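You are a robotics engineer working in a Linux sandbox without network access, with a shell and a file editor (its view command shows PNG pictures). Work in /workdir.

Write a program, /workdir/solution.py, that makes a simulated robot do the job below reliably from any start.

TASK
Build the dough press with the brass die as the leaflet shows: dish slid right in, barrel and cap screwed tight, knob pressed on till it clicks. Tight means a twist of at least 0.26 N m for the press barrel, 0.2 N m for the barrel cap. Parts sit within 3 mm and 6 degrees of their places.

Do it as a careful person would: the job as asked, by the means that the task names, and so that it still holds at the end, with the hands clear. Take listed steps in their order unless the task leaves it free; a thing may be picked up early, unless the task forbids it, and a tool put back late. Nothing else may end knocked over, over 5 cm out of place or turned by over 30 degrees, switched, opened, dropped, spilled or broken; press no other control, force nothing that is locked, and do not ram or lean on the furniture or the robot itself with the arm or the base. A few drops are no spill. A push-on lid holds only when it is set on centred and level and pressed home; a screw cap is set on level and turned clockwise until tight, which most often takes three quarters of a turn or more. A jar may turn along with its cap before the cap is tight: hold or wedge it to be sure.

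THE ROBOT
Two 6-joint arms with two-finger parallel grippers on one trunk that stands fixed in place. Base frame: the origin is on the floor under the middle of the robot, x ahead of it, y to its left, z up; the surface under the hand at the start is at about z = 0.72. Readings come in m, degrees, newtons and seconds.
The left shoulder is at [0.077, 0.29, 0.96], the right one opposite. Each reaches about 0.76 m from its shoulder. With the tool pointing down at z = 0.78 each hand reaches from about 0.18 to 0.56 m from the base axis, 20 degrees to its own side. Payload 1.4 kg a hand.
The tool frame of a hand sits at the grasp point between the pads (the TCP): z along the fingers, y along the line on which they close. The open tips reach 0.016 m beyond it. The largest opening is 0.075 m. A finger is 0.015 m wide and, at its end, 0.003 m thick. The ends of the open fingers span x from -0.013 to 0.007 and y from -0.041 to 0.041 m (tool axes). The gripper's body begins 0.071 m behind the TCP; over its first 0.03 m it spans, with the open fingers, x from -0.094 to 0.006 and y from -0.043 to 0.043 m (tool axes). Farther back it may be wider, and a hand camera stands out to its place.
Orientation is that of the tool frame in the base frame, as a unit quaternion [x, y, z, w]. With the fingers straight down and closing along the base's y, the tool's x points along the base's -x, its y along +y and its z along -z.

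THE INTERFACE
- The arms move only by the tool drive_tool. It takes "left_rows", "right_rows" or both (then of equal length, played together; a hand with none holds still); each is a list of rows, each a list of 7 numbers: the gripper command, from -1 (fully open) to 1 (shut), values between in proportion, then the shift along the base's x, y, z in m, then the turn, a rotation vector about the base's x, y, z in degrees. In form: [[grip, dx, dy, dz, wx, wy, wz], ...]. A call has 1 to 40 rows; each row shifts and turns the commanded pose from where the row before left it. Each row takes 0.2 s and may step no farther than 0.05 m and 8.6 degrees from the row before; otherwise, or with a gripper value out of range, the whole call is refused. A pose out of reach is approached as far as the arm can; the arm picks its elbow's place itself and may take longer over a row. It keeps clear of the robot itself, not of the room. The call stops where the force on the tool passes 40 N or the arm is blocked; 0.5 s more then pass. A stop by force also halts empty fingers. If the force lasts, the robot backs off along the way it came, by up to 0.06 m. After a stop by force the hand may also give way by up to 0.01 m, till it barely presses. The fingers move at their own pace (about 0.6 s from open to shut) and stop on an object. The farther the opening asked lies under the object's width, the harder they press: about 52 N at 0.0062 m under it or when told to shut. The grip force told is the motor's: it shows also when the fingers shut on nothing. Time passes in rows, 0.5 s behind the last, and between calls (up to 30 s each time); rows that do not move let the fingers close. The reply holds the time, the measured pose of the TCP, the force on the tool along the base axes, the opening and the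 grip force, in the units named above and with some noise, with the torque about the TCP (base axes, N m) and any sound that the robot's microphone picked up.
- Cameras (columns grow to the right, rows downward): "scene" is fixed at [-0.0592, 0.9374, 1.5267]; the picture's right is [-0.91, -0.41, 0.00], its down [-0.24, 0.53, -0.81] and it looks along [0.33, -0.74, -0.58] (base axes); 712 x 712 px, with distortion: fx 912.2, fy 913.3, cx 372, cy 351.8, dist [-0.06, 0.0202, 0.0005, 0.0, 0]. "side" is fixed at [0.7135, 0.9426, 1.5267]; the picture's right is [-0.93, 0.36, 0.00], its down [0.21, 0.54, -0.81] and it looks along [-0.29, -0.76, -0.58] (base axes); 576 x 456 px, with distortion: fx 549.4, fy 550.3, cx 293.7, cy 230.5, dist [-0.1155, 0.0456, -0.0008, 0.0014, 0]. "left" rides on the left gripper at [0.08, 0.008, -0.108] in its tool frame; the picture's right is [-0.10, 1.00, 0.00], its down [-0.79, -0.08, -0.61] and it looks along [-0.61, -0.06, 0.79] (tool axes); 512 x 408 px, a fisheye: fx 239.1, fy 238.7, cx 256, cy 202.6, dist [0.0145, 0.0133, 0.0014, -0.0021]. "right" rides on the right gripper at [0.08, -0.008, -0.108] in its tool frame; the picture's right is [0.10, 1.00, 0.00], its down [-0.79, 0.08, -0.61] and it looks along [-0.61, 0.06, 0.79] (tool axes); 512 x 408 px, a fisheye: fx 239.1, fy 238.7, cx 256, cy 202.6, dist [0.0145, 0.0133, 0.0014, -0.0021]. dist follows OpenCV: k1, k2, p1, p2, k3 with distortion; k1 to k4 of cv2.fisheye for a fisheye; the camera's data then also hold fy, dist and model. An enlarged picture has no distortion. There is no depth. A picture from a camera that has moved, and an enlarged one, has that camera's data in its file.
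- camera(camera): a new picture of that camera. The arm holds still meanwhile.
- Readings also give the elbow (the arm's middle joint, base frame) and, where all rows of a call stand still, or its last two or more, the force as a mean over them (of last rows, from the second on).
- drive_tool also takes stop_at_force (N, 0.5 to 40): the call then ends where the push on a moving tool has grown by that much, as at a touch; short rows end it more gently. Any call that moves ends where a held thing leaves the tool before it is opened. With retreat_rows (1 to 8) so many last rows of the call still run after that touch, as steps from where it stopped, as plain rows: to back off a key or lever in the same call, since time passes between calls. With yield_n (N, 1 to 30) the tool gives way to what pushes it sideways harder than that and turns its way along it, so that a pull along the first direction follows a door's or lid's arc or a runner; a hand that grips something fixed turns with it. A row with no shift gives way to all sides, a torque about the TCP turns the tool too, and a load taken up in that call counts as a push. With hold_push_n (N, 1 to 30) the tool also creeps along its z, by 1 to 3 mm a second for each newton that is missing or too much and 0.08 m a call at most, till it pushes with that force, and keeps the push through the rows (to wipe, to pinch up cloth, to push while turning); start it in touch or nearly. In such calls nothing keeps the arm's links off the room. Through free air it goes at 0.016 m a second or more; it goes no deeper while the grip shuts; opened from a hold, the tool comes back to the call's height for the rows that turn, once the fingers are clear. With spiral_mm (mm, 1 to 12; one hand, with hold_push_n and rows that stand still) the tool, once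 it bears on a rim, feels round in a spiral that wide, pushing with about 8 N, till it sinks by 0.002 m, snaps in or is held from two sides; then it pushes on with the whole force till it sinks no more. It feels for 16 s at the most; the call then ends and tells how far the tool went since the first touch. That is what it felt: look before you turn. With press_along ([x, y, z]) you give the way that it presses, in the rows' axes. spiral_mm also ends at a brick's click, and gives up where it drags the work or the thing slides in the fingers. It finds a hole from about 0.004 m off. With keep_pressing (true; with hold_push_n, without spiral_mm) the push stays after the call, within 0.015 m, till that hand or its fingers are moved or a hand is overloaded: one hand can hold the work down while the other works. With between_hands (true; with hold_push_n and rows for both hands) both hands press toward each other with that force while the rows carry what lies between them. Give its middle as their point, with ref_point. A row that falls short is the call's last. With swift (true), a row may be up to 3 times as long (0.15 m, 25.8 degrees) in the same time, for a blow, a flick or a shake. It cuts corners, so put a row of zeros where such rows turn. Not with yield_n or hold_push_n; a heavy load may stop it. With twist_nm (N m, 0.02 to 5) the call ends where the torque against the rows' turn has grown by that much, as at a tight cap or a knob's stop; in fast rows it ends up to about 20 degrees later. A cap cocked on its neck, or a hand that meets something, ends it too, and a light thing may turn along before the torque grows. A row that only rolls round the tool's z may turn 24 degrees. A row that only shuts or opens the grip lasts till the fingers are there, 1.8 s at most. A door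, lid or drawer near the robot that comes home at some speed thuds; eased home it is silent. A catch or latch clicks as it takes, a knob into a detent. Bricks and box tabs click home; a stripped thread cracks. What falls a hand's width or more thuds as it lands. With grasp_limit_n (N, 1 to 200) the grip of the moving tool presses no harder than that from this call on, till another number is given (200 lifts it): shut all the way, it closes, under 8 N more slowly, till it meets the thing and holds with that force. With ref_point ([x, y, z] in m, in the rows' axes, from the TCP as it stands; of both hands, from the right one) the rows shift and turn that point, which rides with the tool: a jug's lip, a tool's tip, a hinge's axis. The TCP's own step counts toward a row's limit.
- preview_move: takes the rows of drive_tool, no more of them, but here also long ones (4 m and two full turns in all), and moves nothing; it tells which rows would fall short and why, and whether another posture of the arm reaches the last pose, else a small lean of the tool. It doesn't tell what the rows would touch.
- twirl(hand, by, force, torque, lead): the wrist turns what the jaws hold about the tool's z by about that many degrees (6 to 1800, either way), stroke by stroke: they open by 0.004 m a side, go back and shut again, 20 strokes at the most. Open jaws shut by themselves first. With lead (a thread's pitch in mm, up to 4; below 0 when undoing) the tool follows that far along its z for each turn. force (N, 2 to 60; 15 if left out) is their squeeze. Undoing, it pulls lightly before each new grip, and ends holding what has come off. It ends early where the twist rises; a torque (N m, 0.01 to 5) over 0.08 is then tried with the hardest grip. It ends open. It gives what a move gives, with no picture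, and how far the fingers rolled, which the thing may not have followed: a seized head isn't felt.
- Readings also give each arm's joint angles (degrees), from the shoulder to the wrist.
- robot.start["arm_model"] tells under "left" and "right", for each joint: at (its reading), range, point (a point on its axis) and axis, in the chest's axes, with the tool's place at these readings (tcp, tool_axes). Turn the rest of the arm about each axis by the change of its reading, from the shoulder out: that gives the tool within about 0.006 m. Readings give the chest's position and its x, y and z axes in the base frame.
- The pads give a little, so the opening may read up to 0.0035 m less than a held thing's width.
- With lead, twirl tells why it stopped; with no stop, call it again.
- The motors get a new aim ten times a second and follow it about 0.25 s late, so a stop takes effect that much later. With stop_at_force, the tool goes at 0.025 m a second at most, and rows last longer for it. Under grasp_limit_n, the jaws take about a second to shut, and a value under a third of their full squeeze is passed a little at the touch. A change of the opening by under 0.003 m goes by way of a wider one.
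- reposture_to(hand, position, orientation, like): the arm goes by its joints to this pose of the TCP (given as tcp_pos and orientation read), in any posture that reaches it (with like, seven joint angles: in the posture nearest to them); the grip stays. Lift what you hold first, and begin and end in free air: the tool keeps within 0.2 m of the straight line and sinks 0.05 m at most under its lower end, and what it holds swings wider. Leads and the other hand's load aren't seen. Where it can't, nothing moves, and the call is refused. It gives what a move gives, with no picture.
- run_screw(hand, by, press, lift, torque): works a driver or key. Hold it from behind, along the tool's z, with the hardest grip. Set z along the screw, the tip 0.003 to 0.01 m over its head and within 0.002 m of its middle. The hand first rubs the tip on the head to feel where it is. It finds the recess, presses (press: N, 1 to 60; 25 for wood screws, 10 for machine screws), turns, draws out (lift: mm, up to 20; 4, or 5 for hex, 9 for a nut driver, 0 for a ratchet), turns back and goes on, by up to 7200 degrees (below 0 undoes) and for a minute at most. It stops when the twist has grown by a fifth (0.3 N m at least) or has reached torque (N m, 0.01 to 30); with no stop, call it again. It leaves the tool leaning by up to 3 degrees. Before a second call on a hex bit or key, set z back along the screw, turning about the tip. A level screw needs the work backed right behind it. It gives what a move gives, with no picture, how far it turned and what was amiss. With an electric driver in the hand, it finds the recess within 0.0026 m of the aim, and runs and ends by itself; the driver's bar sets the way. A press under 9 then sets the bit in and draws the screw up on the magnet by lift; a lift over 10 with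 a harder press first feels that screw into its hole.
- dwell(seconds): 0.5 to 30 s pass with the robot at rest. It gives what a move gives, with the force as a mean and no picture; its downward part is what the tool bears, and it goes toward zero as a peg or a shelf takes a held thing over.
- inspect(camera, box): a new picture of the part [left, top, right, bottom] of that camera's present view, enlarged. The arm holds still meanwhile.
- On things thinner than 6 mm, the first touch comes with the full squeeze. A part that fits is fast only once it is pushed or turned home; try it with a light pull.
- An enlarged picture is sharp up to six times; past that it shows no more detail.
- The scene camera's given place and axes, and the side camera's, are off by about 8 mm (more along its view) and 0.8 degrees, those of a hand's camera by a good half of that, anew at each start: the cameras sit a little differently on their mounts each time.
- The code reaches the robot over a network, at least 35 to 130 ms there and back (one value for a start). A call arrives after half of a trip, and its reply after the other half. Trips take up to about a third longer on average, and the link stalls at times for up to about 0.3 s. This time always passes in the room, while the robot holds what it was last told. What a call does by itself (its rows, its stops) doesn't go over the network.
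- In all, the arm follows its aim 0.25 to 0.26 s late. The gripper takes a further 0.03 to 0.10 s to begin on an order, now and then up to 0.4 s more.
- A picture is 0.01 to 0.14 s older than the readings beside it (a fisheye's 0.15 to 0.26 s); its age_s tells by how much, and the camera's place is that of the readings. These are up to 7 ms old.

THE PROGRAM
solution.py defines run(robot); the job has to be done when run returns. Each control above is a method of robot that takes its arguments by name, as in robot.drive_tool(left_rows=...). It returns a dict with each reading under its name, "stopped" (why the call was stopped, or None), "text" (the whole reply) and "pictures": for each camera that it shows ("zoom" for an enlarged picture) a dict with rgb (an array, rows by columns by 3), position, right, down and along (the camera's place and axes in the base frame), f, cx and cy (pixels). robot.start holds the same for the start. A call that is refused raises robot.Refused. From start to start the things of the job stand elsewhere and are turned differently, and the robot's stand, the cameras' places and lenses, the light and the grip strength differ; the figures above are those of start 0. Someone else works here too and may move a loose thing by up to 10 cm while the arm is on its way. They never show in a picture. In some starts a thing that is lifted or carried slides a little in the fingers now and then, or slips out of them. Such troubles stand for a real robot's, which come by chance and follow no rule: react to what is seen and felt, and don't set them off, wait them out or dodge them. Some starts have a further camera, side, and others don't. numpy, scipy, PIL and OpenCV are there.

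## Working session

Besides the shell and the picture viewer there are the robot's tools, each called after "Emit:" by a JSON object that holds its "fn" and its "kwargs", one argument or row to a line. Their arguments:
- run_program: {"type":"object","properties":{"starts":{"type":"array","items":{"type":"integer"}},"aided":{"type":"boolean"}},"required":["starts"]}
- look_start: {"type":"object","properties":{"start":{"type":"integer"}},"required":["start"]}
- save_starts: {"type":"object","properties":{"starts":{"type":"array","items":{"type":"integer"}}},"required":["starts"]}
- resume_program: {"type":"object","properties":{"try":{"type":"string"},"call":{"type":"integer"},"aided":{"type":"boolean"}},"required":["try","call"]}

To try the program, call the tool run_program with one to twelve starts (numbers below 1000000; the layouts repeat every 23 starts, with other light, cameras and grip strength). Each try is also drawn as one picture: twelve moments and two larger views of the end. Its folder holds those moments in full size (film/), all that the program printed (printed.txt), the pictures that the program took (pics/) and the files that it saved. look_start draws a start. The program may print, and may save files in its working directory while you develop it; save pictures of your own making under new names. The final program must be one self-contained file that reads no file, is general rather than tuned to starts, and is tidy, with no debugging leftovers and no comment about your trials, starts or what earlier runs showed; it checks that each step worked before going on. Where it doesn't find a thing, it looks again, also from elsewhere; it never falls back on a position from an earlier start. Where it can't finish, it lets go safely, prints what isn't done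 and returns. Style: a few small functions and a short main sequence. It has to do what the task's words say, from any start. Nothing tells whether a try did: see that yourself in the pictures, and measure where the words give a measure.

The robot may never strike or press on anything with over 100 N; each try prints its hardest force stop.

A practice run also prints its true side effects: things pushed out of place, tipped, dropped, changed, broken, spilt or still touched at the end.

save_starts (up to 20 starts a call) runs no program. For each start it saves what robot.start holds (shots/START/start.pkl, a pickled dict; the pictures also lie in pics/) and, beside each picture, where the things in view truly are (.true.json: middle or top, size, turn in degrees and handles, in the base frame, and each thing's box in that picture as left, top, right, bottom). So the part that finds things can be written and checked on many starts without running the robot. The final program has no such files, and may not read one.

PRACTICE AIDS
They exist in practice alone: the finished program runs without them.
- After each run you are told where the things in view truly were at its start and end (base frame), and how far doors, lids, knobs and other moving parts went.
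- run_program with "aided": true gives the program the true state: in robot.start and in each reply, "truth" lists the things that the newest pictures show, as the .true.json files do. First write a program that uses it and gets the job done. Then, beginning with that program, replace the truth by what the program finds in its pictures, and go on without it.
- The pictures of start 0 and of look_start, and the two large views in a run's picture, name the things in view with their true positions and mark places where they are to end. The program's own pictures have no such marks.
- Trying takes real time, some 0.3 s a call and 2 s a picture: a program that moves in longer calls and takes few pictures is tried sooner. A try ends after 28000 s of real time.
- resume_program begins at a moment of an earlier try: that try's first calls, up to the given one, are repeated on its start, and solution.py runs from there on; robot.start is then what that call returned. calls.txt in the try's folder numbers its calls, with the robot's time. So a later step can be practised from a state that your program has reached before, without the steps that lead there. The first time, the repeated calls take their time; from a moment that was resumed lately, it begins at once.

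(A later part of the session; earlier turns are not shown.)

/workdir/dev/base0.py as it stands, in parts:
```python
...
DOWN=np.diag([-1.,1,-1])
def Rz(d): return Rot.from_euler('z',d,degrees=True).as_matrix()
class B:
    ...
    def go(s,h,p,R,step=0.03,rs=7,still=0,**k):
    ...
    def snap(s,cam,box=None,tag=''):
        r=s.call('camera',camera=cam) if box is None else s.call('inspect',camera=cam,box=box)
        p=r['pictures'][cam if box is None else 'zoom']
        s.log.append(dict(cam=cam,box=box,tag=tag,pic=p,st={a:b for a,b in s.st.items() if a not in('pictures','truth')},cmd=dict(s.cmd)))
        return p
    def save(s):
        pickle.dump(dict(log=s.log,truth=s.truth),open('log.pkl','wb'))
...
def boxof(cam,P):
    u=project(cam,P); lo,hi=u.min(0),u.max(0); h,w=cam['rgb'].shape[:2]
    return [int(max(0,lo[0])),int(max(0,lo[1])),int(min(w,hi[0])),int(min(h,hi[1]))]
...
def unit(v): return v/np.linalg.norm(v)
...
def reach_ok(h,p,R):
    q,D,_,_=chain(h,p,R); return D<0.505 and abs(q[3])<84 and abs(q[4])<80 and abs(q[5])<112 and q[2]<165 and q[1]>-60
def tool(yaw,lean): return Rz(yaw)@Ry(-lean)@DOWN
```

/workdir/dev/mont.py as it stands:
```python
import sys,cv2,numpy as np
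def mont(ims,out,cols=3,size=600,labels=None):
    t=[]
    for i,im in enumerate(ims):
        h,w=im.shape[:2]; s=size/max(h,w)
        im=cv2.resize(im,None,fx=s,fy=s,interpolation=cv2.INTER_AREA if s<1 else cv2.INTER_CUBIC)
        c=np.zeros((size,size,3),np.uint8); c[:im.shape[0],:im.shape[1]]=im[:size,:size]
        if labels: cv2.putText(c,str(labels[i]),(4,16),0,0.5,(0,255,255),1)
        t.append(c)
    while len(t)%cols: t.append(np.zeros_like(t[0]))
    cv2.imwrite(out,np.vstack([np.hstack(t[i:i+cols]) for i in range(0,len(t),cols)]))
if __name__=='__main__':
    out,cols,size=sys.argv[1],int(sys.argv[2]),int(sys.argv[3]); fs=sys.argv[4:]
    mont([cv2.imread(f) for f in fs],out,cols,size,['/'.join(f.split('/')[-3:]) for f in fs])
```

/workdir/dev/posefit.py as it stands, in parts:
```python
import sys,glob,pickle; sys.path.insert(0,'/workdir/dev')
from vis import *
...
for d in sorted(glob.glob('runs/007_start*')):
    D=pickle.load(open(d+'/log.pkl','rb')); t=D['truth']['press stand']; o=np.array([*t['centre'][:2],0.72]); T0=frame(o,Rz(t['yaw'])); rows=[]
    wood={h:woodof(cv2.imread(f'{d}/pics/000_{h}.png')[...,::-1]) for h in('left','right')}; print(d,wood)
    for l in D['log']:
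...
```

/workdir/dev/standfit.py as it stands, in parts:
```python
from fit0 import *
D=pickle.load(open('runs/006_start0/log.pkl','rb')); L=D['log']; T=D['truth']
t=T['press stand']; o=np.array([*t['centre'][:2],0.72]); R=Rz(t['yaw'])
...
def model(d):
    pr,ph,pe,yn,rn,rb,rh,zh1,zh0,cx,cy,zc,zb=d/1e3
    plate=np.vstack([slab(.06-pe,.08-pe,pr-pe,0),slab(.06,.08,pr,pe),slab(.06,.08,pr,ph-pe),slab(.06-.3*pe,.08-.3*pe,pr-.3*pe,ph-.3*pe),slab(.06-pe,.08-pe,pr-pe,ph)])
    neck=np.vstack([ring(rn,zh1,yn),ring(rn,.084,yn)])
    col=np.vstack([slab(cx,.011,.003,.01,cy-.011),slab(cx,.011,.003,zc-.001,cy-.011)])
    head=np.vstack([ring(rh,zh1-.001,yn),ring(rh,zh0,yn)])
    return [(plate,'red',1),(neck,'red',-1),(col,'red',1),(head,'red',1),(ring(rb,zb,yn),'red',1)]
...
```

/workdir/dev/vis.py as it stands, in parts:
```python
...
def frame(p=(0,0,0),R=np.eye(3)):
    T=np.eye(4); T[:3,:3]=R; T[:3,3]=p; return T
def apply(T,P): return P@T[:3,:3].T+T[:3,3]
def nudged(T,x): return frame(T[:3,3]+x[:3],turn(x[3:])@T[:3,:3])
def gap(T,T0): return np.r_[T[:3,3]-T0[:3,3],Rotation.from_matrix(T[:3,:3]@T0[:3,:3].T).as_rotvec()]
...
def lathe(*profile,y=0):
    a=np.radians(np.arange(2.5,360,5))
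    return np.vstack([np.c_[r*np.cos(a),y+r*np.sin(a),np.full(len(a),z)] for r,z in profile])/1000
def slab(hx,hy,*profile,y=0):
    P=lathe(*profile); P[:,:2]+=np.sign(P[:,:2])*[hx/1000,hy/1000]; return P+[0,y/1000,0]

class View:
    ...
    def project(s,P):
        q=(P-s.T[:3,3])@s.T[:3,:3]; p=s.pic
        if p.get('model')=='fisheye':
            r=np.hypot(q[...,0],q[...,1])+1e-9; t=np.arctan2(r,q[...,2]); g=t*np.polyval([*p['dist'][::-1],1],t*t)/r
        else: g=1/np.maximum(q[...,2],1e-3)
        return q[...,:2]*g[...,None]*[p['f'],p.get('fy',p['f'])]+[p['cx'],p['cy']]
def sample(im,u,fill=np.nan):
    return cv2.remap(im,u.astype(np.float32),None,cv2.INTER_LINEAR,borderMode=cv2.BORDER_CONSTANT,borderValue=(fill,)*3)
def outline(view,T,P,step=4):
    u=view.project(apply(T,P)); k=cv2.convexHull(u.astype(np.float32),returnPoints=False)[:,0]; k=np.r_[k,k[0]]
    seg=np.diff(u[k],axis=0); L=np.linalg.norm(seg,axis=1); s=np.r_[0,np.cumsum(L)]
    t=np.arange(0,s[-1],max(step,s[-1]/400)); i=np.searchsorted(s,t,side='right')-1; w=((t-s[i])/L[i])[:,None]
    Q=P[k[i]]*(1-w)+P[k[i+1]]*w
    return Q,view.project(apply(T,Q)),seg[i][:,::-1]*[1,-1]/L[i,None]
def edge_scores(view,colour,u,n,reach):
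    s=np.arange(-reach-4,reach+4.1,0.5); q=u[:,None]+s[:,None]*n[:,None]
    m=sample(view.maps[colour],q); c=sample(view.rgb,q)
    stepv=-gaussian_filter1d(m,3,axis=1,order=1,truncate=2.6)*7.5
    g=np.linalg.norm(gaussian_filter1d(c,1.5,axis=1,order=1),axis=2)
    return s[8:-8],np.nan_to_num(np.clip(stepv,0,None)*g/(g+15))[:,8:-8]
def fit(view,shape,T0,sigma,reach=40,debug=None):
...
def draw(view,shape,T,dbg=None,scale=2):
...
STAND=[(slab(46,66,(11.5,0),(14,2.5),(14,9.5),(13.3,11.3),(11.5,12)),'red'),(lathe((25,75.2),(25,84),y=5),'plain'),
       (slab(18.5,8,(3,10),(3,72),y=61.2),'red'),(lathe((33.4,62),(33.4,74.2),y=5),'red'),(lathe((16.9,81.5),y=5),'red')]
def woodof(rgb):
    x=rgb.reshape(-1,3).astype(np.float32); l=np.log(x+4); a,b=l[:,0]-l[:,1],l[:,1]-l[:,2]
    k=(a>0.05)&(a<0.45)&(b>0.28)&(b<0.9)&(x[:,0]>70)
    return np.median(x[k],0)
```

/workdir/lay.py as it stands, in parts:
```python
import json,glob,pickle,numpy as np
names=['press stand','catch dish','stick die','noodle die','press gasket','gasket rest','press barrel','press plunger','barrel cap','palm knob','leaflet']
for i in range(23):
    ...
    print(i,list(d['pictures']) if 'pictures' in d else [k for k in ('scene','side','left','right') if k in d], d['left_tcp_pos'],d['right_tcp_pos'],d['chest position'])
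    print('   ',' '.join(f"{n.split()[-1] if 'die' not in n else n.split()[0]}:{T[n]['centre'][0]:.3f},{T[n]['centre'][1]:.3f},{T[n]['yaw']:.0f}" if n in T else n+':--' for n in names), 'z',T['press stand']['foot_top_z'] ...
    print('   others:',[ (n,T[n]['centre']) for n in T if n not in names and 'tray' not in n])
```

```bash
cd /workdir; cat > dev/dims.py <<'E'
import sys,glob,pickle; sys.path.insert(0,'/workdir/dev')
from vis import *
from mont import mont
from base0 import Rz
from scipy.optimize import least_squares
d='runs/006_start0'; D=pickle.load(open(d+'/log.pkl','rb')); L=D['log']; TR=D['truth']
wood={h:woodof(cv2.imread(f'{d}/pics/000_{h}.png')[...,::-1]) for h in('left','right','scene','side')}
pose=lambda n:frame([*TR[n]['centre'][:2],TR[n]['foot_top_z'][0]],Rz(TR[n]['yaw']))
corr={}
for i,l in enumerate(L):
    if l['tag']=='full' or l['tag']=='press stand':
        v=View(l['pic'],wood[l['cam']]); T,q,H=fit(v,STAND,pose('press stand'),[.02,.02,.02,.06,.06,.06] if l['cam'] in('left','right') else [.01]*3+[.005]*3,80 if l['box'] else 16)
        if l['tag']=='full': k=i
        corr[k]=pose('press stand')@np.linalg.inv(T)
def view(i):
    k=max(j for j in corr if j<=i); v=View(L[i]['pic'],wood[L[i]['cam']]); v.T=corr[k]@v.T; return v
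def edges(v,c,u,n,W):
    if c!='any': return edge_scores(v,c,u,n,W)
    s=np.arange(-W-4,W+4.1,0.5); q=u[:,None]+s[:,None]*n[:,None]
    g=np.linalg.norm(gaussian_filter1d(sample(v.rgb,q),1.5,axis=1,order=1),axis=2); return s[8:-8],np.nan_to_num(g/(g+30))[:,8:-8]
def run(name,idx,model,d0,first=1):
    keys=list(d0); d0=np.array([d0[k] for k in keys],float); dd=d0.copy(); M=lambda x:model(**dict(zip(keys,x)))
    V=[view(i) for i in idx]; T0=pose(name); Ts=[fit(v,M(d0)[:first],T0,[.004]*3+[.001,.001,.02],60)[0] for v in V]; X=np.zeros((len(V),6))
    for W in(8,6,5,4,3,3,2):
        obs=[]
        for j,v in enumerate(V):
            T=nudged(Ts[j],X[j])
            for m,(P,c) in enumerate(M(dd)):
                q,u,n=outline(v,T,P); k=np.linalg.norm(q[:,None]-P[None],axis=2).argmin(1); s,e=edges(v,c,u,n,W); i=(e*(1-.4*(s/W)**2)).argmax(1); ok=e.max(1)>0.08
                obs.append((j,m,k[ok],(q-P[k])[ok],n[ok],(u+s[i][:,None]*n)[ok]))
        def res(z):
            Mm=M(z[:len(dd)]); x=z[len(dd):].reshape(-1,6); TT=[nudged(Ts[j],x[j]) for j in range(len(V))]
            return np.concatenate([((V[j].project(apply(TT[j],Mm[m][0][k]+o))-u)*n).sum(1) for j,m,k,o,n,u in obs]+[(z[:len(dd)]-d0)*0.3]+[gap(T,T0)/([.002]*3+[.002,.002,.02]) for T in TT])
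        s=least_squares(res,np.r_[dd,X.ravel()],loss='cauchy',f_scale=W/4,x_scale=np.r_[np.ones(len(dd)),np.tile([1e-3]*3+[.01]*3,len(V))],max_nfev=8); dd=s.x[:len(dd)]; X=s.x[len(dd):].reshape(-1,6)
    print(name,np.median(abs(s.fun)).round(2),dict(zip(keys,dd.round(1).tolist())))
    return [draw(v,M(dd),nudged(Ts[j],X[j])) for j,v in enumerate(V)]
ims=[]
ims+=run('press barrel',[2,6,9,14,59],lambda zs,zc,rt,ri,ro:[(lathe((ro,107.6)),'grey'),(lathe((29,zs)),'any'),(lathe((29,0.5),(29,zs)),'any'),(lathe((rt,zc),(rt,106)),'any'),(lathe((ri,107.8)),'any')],dict(zs=16,zc=21,rt=24,ri=21.5,ro=23.5),1)
ims+=run('barrel cap',[3,10,39,43,61],lambda ze,rh,zh,r2:[(lathe((27.5,0.3),(27.5,ze),(r2,16),(rh,zh)),'red'),(lathe((rh,zh)),'any'),(lathe((27.5,ze)),'any')],dict(ze=14,rh=7,zh=17,r2=16))
ims+=run('press plunger',[44,46,52,60],lambda zd,rr,zs,rp:[(lathe((20,0.5),(20,zd)),'grey'),(lathe((rr,zd),(rr,zs)),'any'),(lathe((rp,zs),(rp,134.3)),'any'),(lathe((rr,zs)),'any')],dict(zd=13,rr=6,zs=124,rp=4))
ims+=run('stick die',[22,28],lambda rh,rt:[(lathe((20,0.5),(20,11.2),(19.2,12)),'brass'),(lathe((rh,12)),'any'),(lathe((rt,12)),'any')],dict(rh=10,rt=19.2))
ims+=run('press gasket',[23,29,56,64],lambda ri,z0:[(lathe((25,z0),(25,4-z0)),'blue'),(lathe((ri,4)),'any')],dict(ri=20.6,z0=0.3))
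ims+=run('palm knob',[11,24,30,55,63],lambda r0,z1,z2,r3,z3,r4:[(lathe((r0,0),(21,z1),(21,z2),(r3,z3),(r4,24)),'dark'),(lathe((r3,z3)),'any')],dict(r0=17,z1=5,z2=13,r3=19,z3=20,r4=4))
ims+=run('catch dish',[38,42,54,62],lambda r,t,z,rb:[(slab(37.5-r,62.5-r,(r,z)),'grey'),(slab(37.5-r,62.5-r,(r-t,z)),'any'),(slab(37.5-r,62.5-r,(r,z),(r,4),(r-rb,0)),'any')],dict(r=12,t=2,z=17,rb=4))
mont(ims[:14],'v/a.png',5,400); mont(ims[14:],'v/b.png',5,400)
E
time python3 dev/dims.py
```

```text
press barrel 0.12 {'zs': 15.0, 'zc': 19.1, 'rt': 23.6, 'ri': 20.6, 'ro': 23.7}
barrel cap 0.01 {'ze': 15.5, 'rh': 6.7, 'zh': 17.5, 'r2': 16.0}
press plunger 0.03 {'zd': 13.5, 'rr': 6.0, 'zs': 124.9, 'rp': 4.0}
stick die 0.01 {'rh': 11.1, 'rt': 19.2}
press gasket 0.4 {'ri': 20.8, 'z0': 1.2}
palm knob 0.05 {'r0': 16.3, 'z1': 5.9, 'z2': 8.0, 'r3': 19.5, 'z3': 21.2, 'r4': 4.0}
catch dish 0.14 {'r': 12.4, 't': 2.2, 'z': 15.3, 'rb': 3.9}
real	0m15.488s
user	0m24.839s
sys	0m0.379s
```

View /workdir/v/a.png

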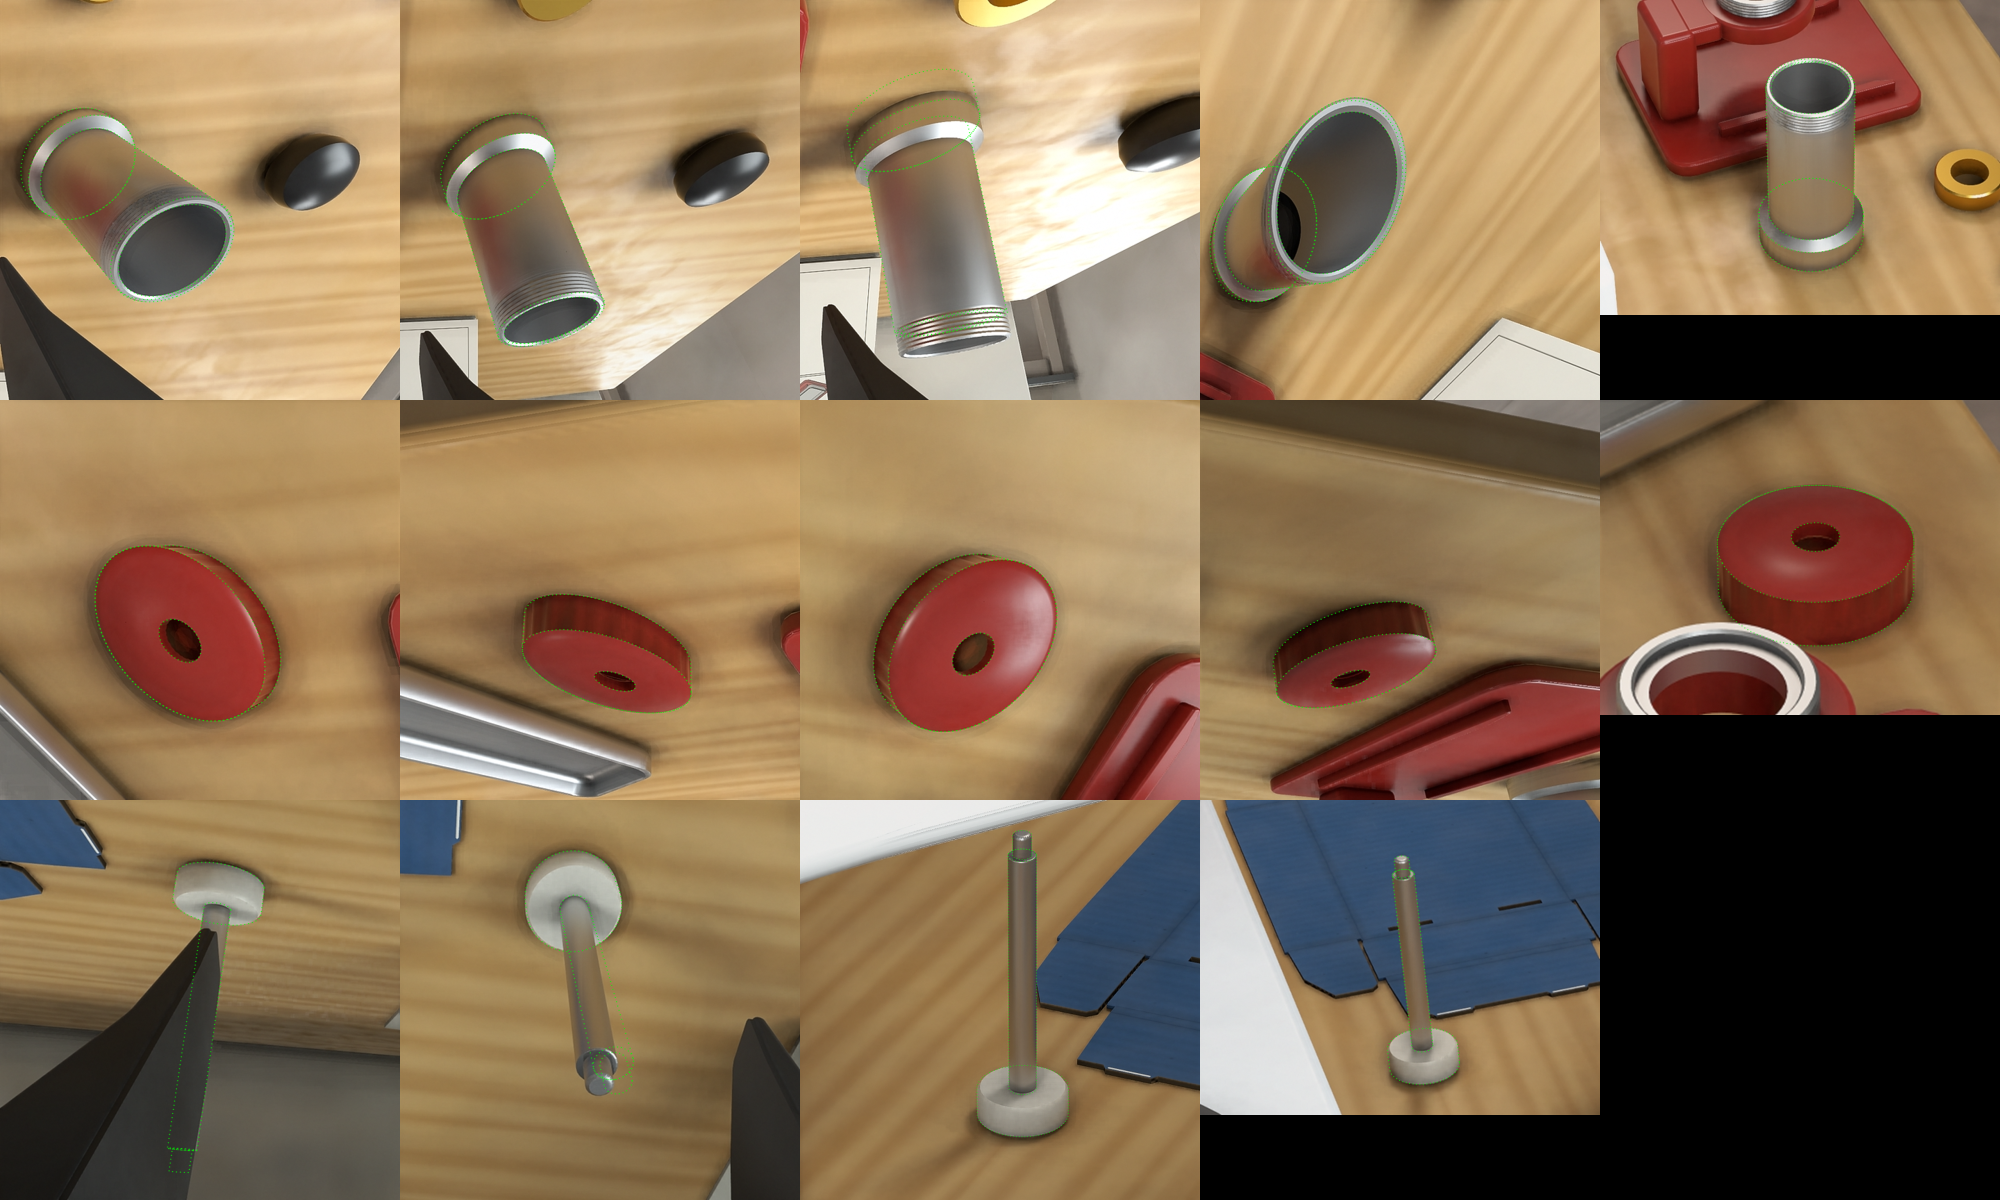

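View /workdir/v/b.png

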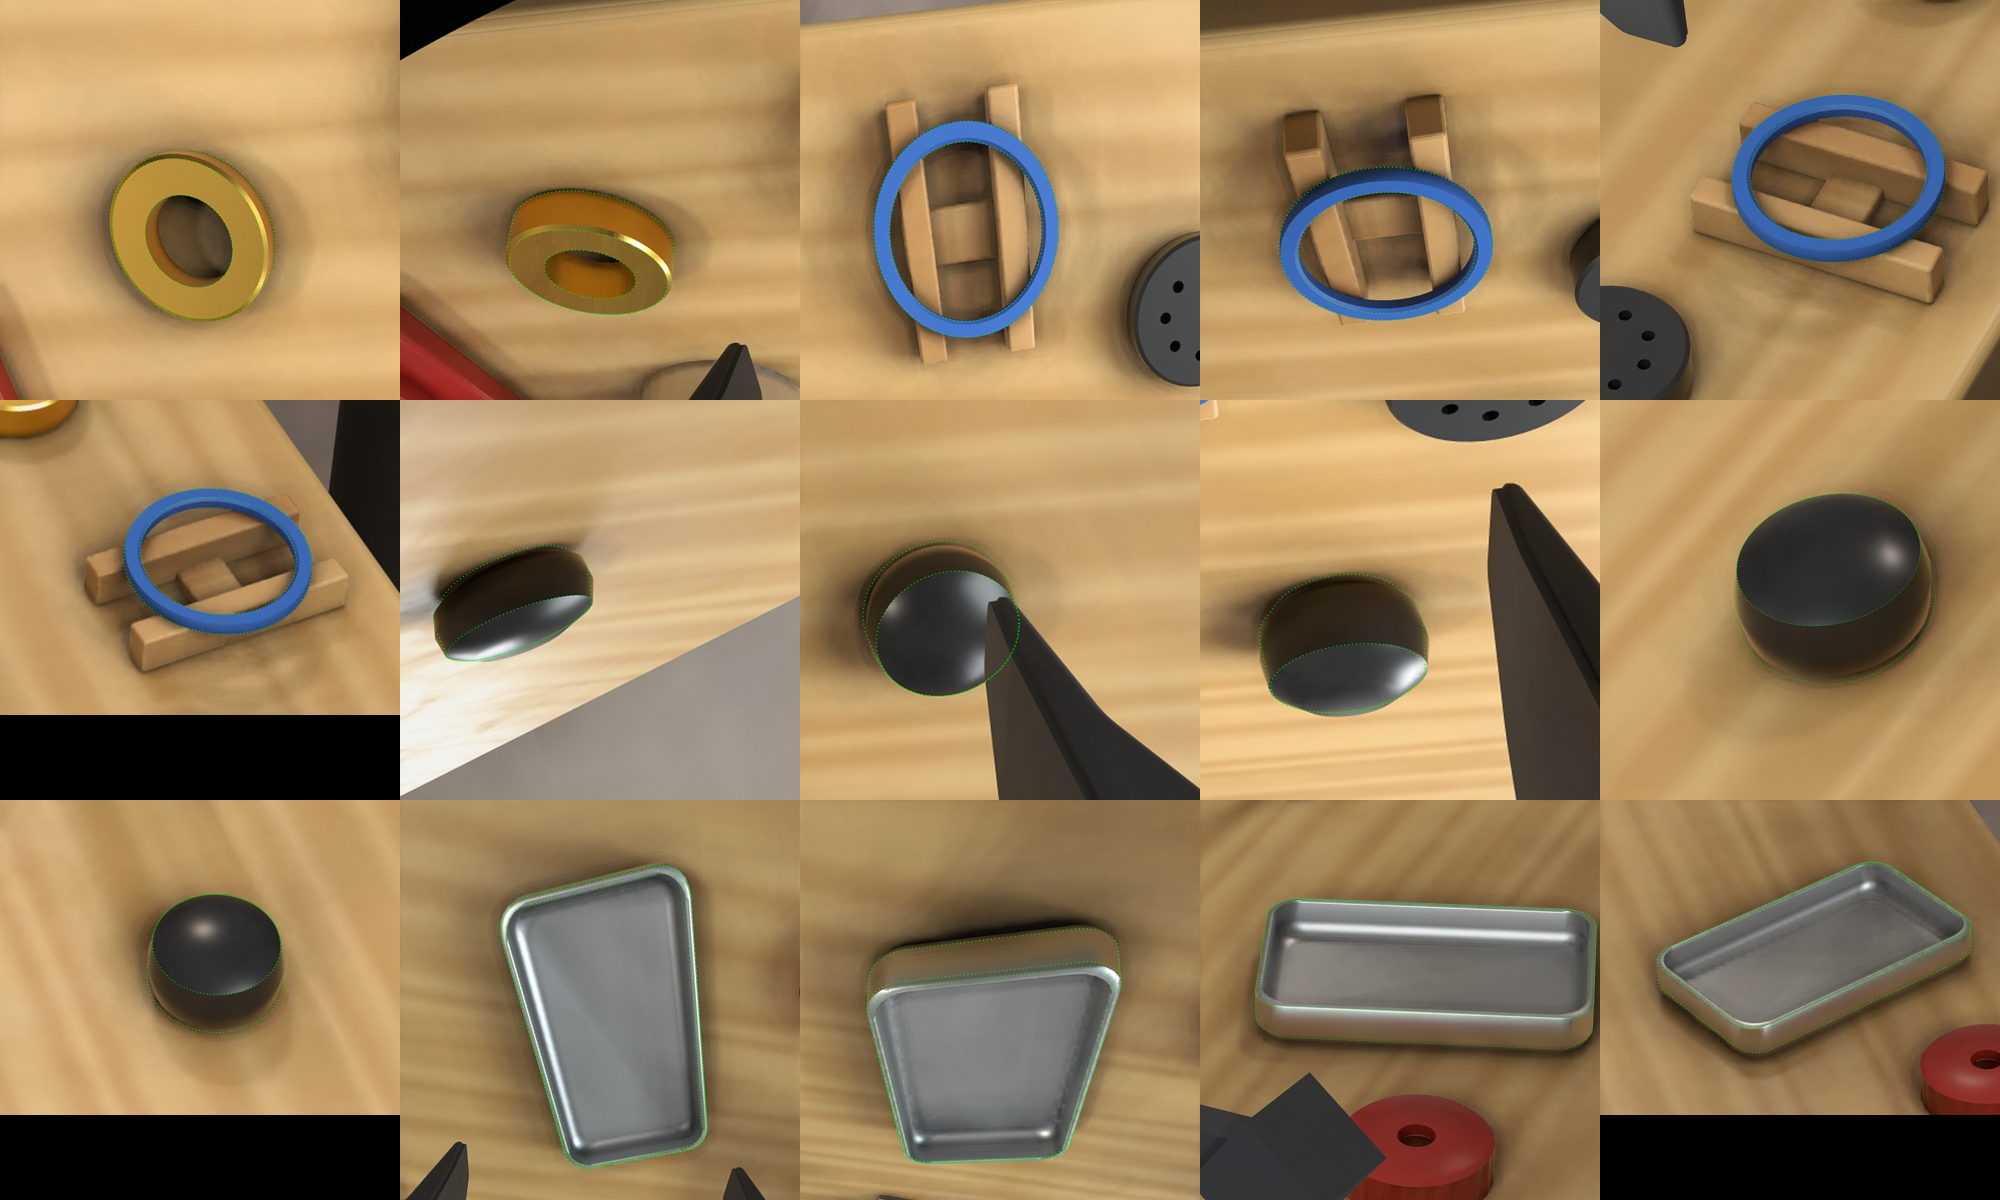

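```bash
cd /workdir; cat dev/base0.py > solution.py; cat >> solution.py <<'E'
def run(robot):
    import io,contextlib
    b=B(robot); T=b.truth
    with contextlib.redirect_stdout(open('log.txt','w')):
        b.go('left',[0.25,0.42,0.98],DOWN); b.go('right',[0.25,-0.42,0.98],DOWN)
        sc=robot.start['pictures']['scene']; a=sc['along']; print(a)
        p=np.array([0.33,0.0,0.90])
        def shot(R,tag):
            b.go('right',p,R,still=2); pm,Rm=b.pose('right')
            for c,s in((-0.04,0.07),(0.0,0.03)):
                b.snap('scene',boxof(sc,pm+Rm@[-0.02*(c<0),0,c]+s*np.array([[i,j,k] for i in(-1,1) for j in(-1,1) for k in(-1,1)])*0.8),tag=tag)
        az=np.degrees(np.arctan2(-a[1],-a[0])); el=np.degrees(np.arcsin(-a[2]))
        # tool y toward the camera
        y=-np.array(a); x=unit(np.cross(y,[0,0,-1.]))
        if x[0]>0: x=-x; y=-y
        R=np.c_[x,y,np.cross(x,y)]
        if R[2,2]>0: R=R@np.diag([1,-1,-1])
        print(R,reach_ok('right',p,R))
        shot(R,'side')
        b.grip['right']=1; shot(R,'side'); b.grip['right']=-1
        shot(tool(80,0),'front'); shot(tool(40,30),'front')
        # closed loop settle test
        for tgt,R in(([0.42,-0.1,0.92],tool(30,30)),([0.40,-0.15,0.90],tool(10,40)),([0.47,-0.05,0.95],tool(40,40))):
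            tgt=np.array(tgt); b.go('right',tgt,R,still=1)
            for i in range(7):
                e=tgt-b.pose('right')[0]; b.go('right',b.cmd['right'][0]+e*0.7,R,still=1); print('   ERR',np.round((b.pose('right')[0]-tgt)*1e3,1))
    b.save()
E
```

```text
(no output)
```

Emit:
{"fn": "run_program", "kwargs": {
  "starts": [4],
  "aided": true
}}

```text
start 4: the program ran to its end; ended at 43 s after 38 calls; force stops 0; side effects: none; picture: runs/008_start4/film.png
truly, at the start (base frame, m): press stand middle [0.56, -0.03, 0.762], turned -90.0 degrees; catch dish middle [0.578, -0.276, 0.729], turned 124.0 degrees; stick die middle [0.475, 0.088, 0.726], turned -36.0 degrees; press gasket middle [0.564, 0.192, 0.734], turned -84.0 degrees; press plunger middle [0.465, -0.36, 0.787], turned -109.0 degrees; press barrel middle [0.633, 0.093, 0.774], turned -59.0 degrees; barrel cap middle [0.469, -0.158, 0.728], turned -71.0 degrees; palm knob middle [0.556, 0.289, 0.732], turned -92.0 degrees; noodle die middle [0.49, 0.245, 0.726], turned -90.0 degrees; gasket rest middle [0.564, 0.192, 0.726], turned -84.0 degrees
truly, at the end (base frame, m): press stand middle [0.56, -0.03, 0.762], turned -90.0 degrees; catch dish middle [0.578, -0.276, 0.729], turned 124.0 degrees; stick die middle [0.475, 0.088, 0.726], turned -36.0 degrees; press gasket middle [0.564, 0.192, 0.734], turned -84.0 degrees; press plunger middle [0.465, -0.36, 0.787], turned -109.0 degrees; press barrel middle [0.633, 0.093, 0.774], turned -59.0 degrees; barrel cap middle [0.469, -0.158, 0.728], turned -71.0 degrees; palm knob middle [0.556, 0.289, 0.732], turned -92.0 degrees; gasket rest middle [0.564, 0.192, 0.726], turned -84.0 degrees; noodle die middle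 [0.49, 0.245, 0.726], turned -90.0 degrees; leaflet middle [0.815, -0.078, 0.853], turned -86.0 degrees; side plate middle [0.865, -0.2, 1.06], turned 90.0 degrees; egg middle [0.857, -0.203, 1.076], turned 17.0 degrees
truly, parts that move: blue tray left front ear turns from 90 (shut) to 0 (open) degrees: 0 at the start, 0 to 0 on the way, 0 at the end; blue tray left inner wall turns from 90 (shut) to 0 (open) degrees: 0 at the start, 0 to 0 on the way, 0 at the end; blue tray left wall top turns from 90 (shut) to 0 (open) degrees: 0 at the start, 0 to 0 on the way, 0 at the end; blue tray front wall turns from 90 (shut) to 0 (open) degrees: 0 at the start, 0 to 0 on the way, 0 at the end; blue tray left outer wall turns from 90 (shut) to 0 (open) degrees: 0 at the start, 0 to 0 on the way, 0 at the end; blue tray left back ear turns from 90 (shut) to 0 (open) degrees: 0 at the start, 0 to 0 on the way, 0 at the end
```

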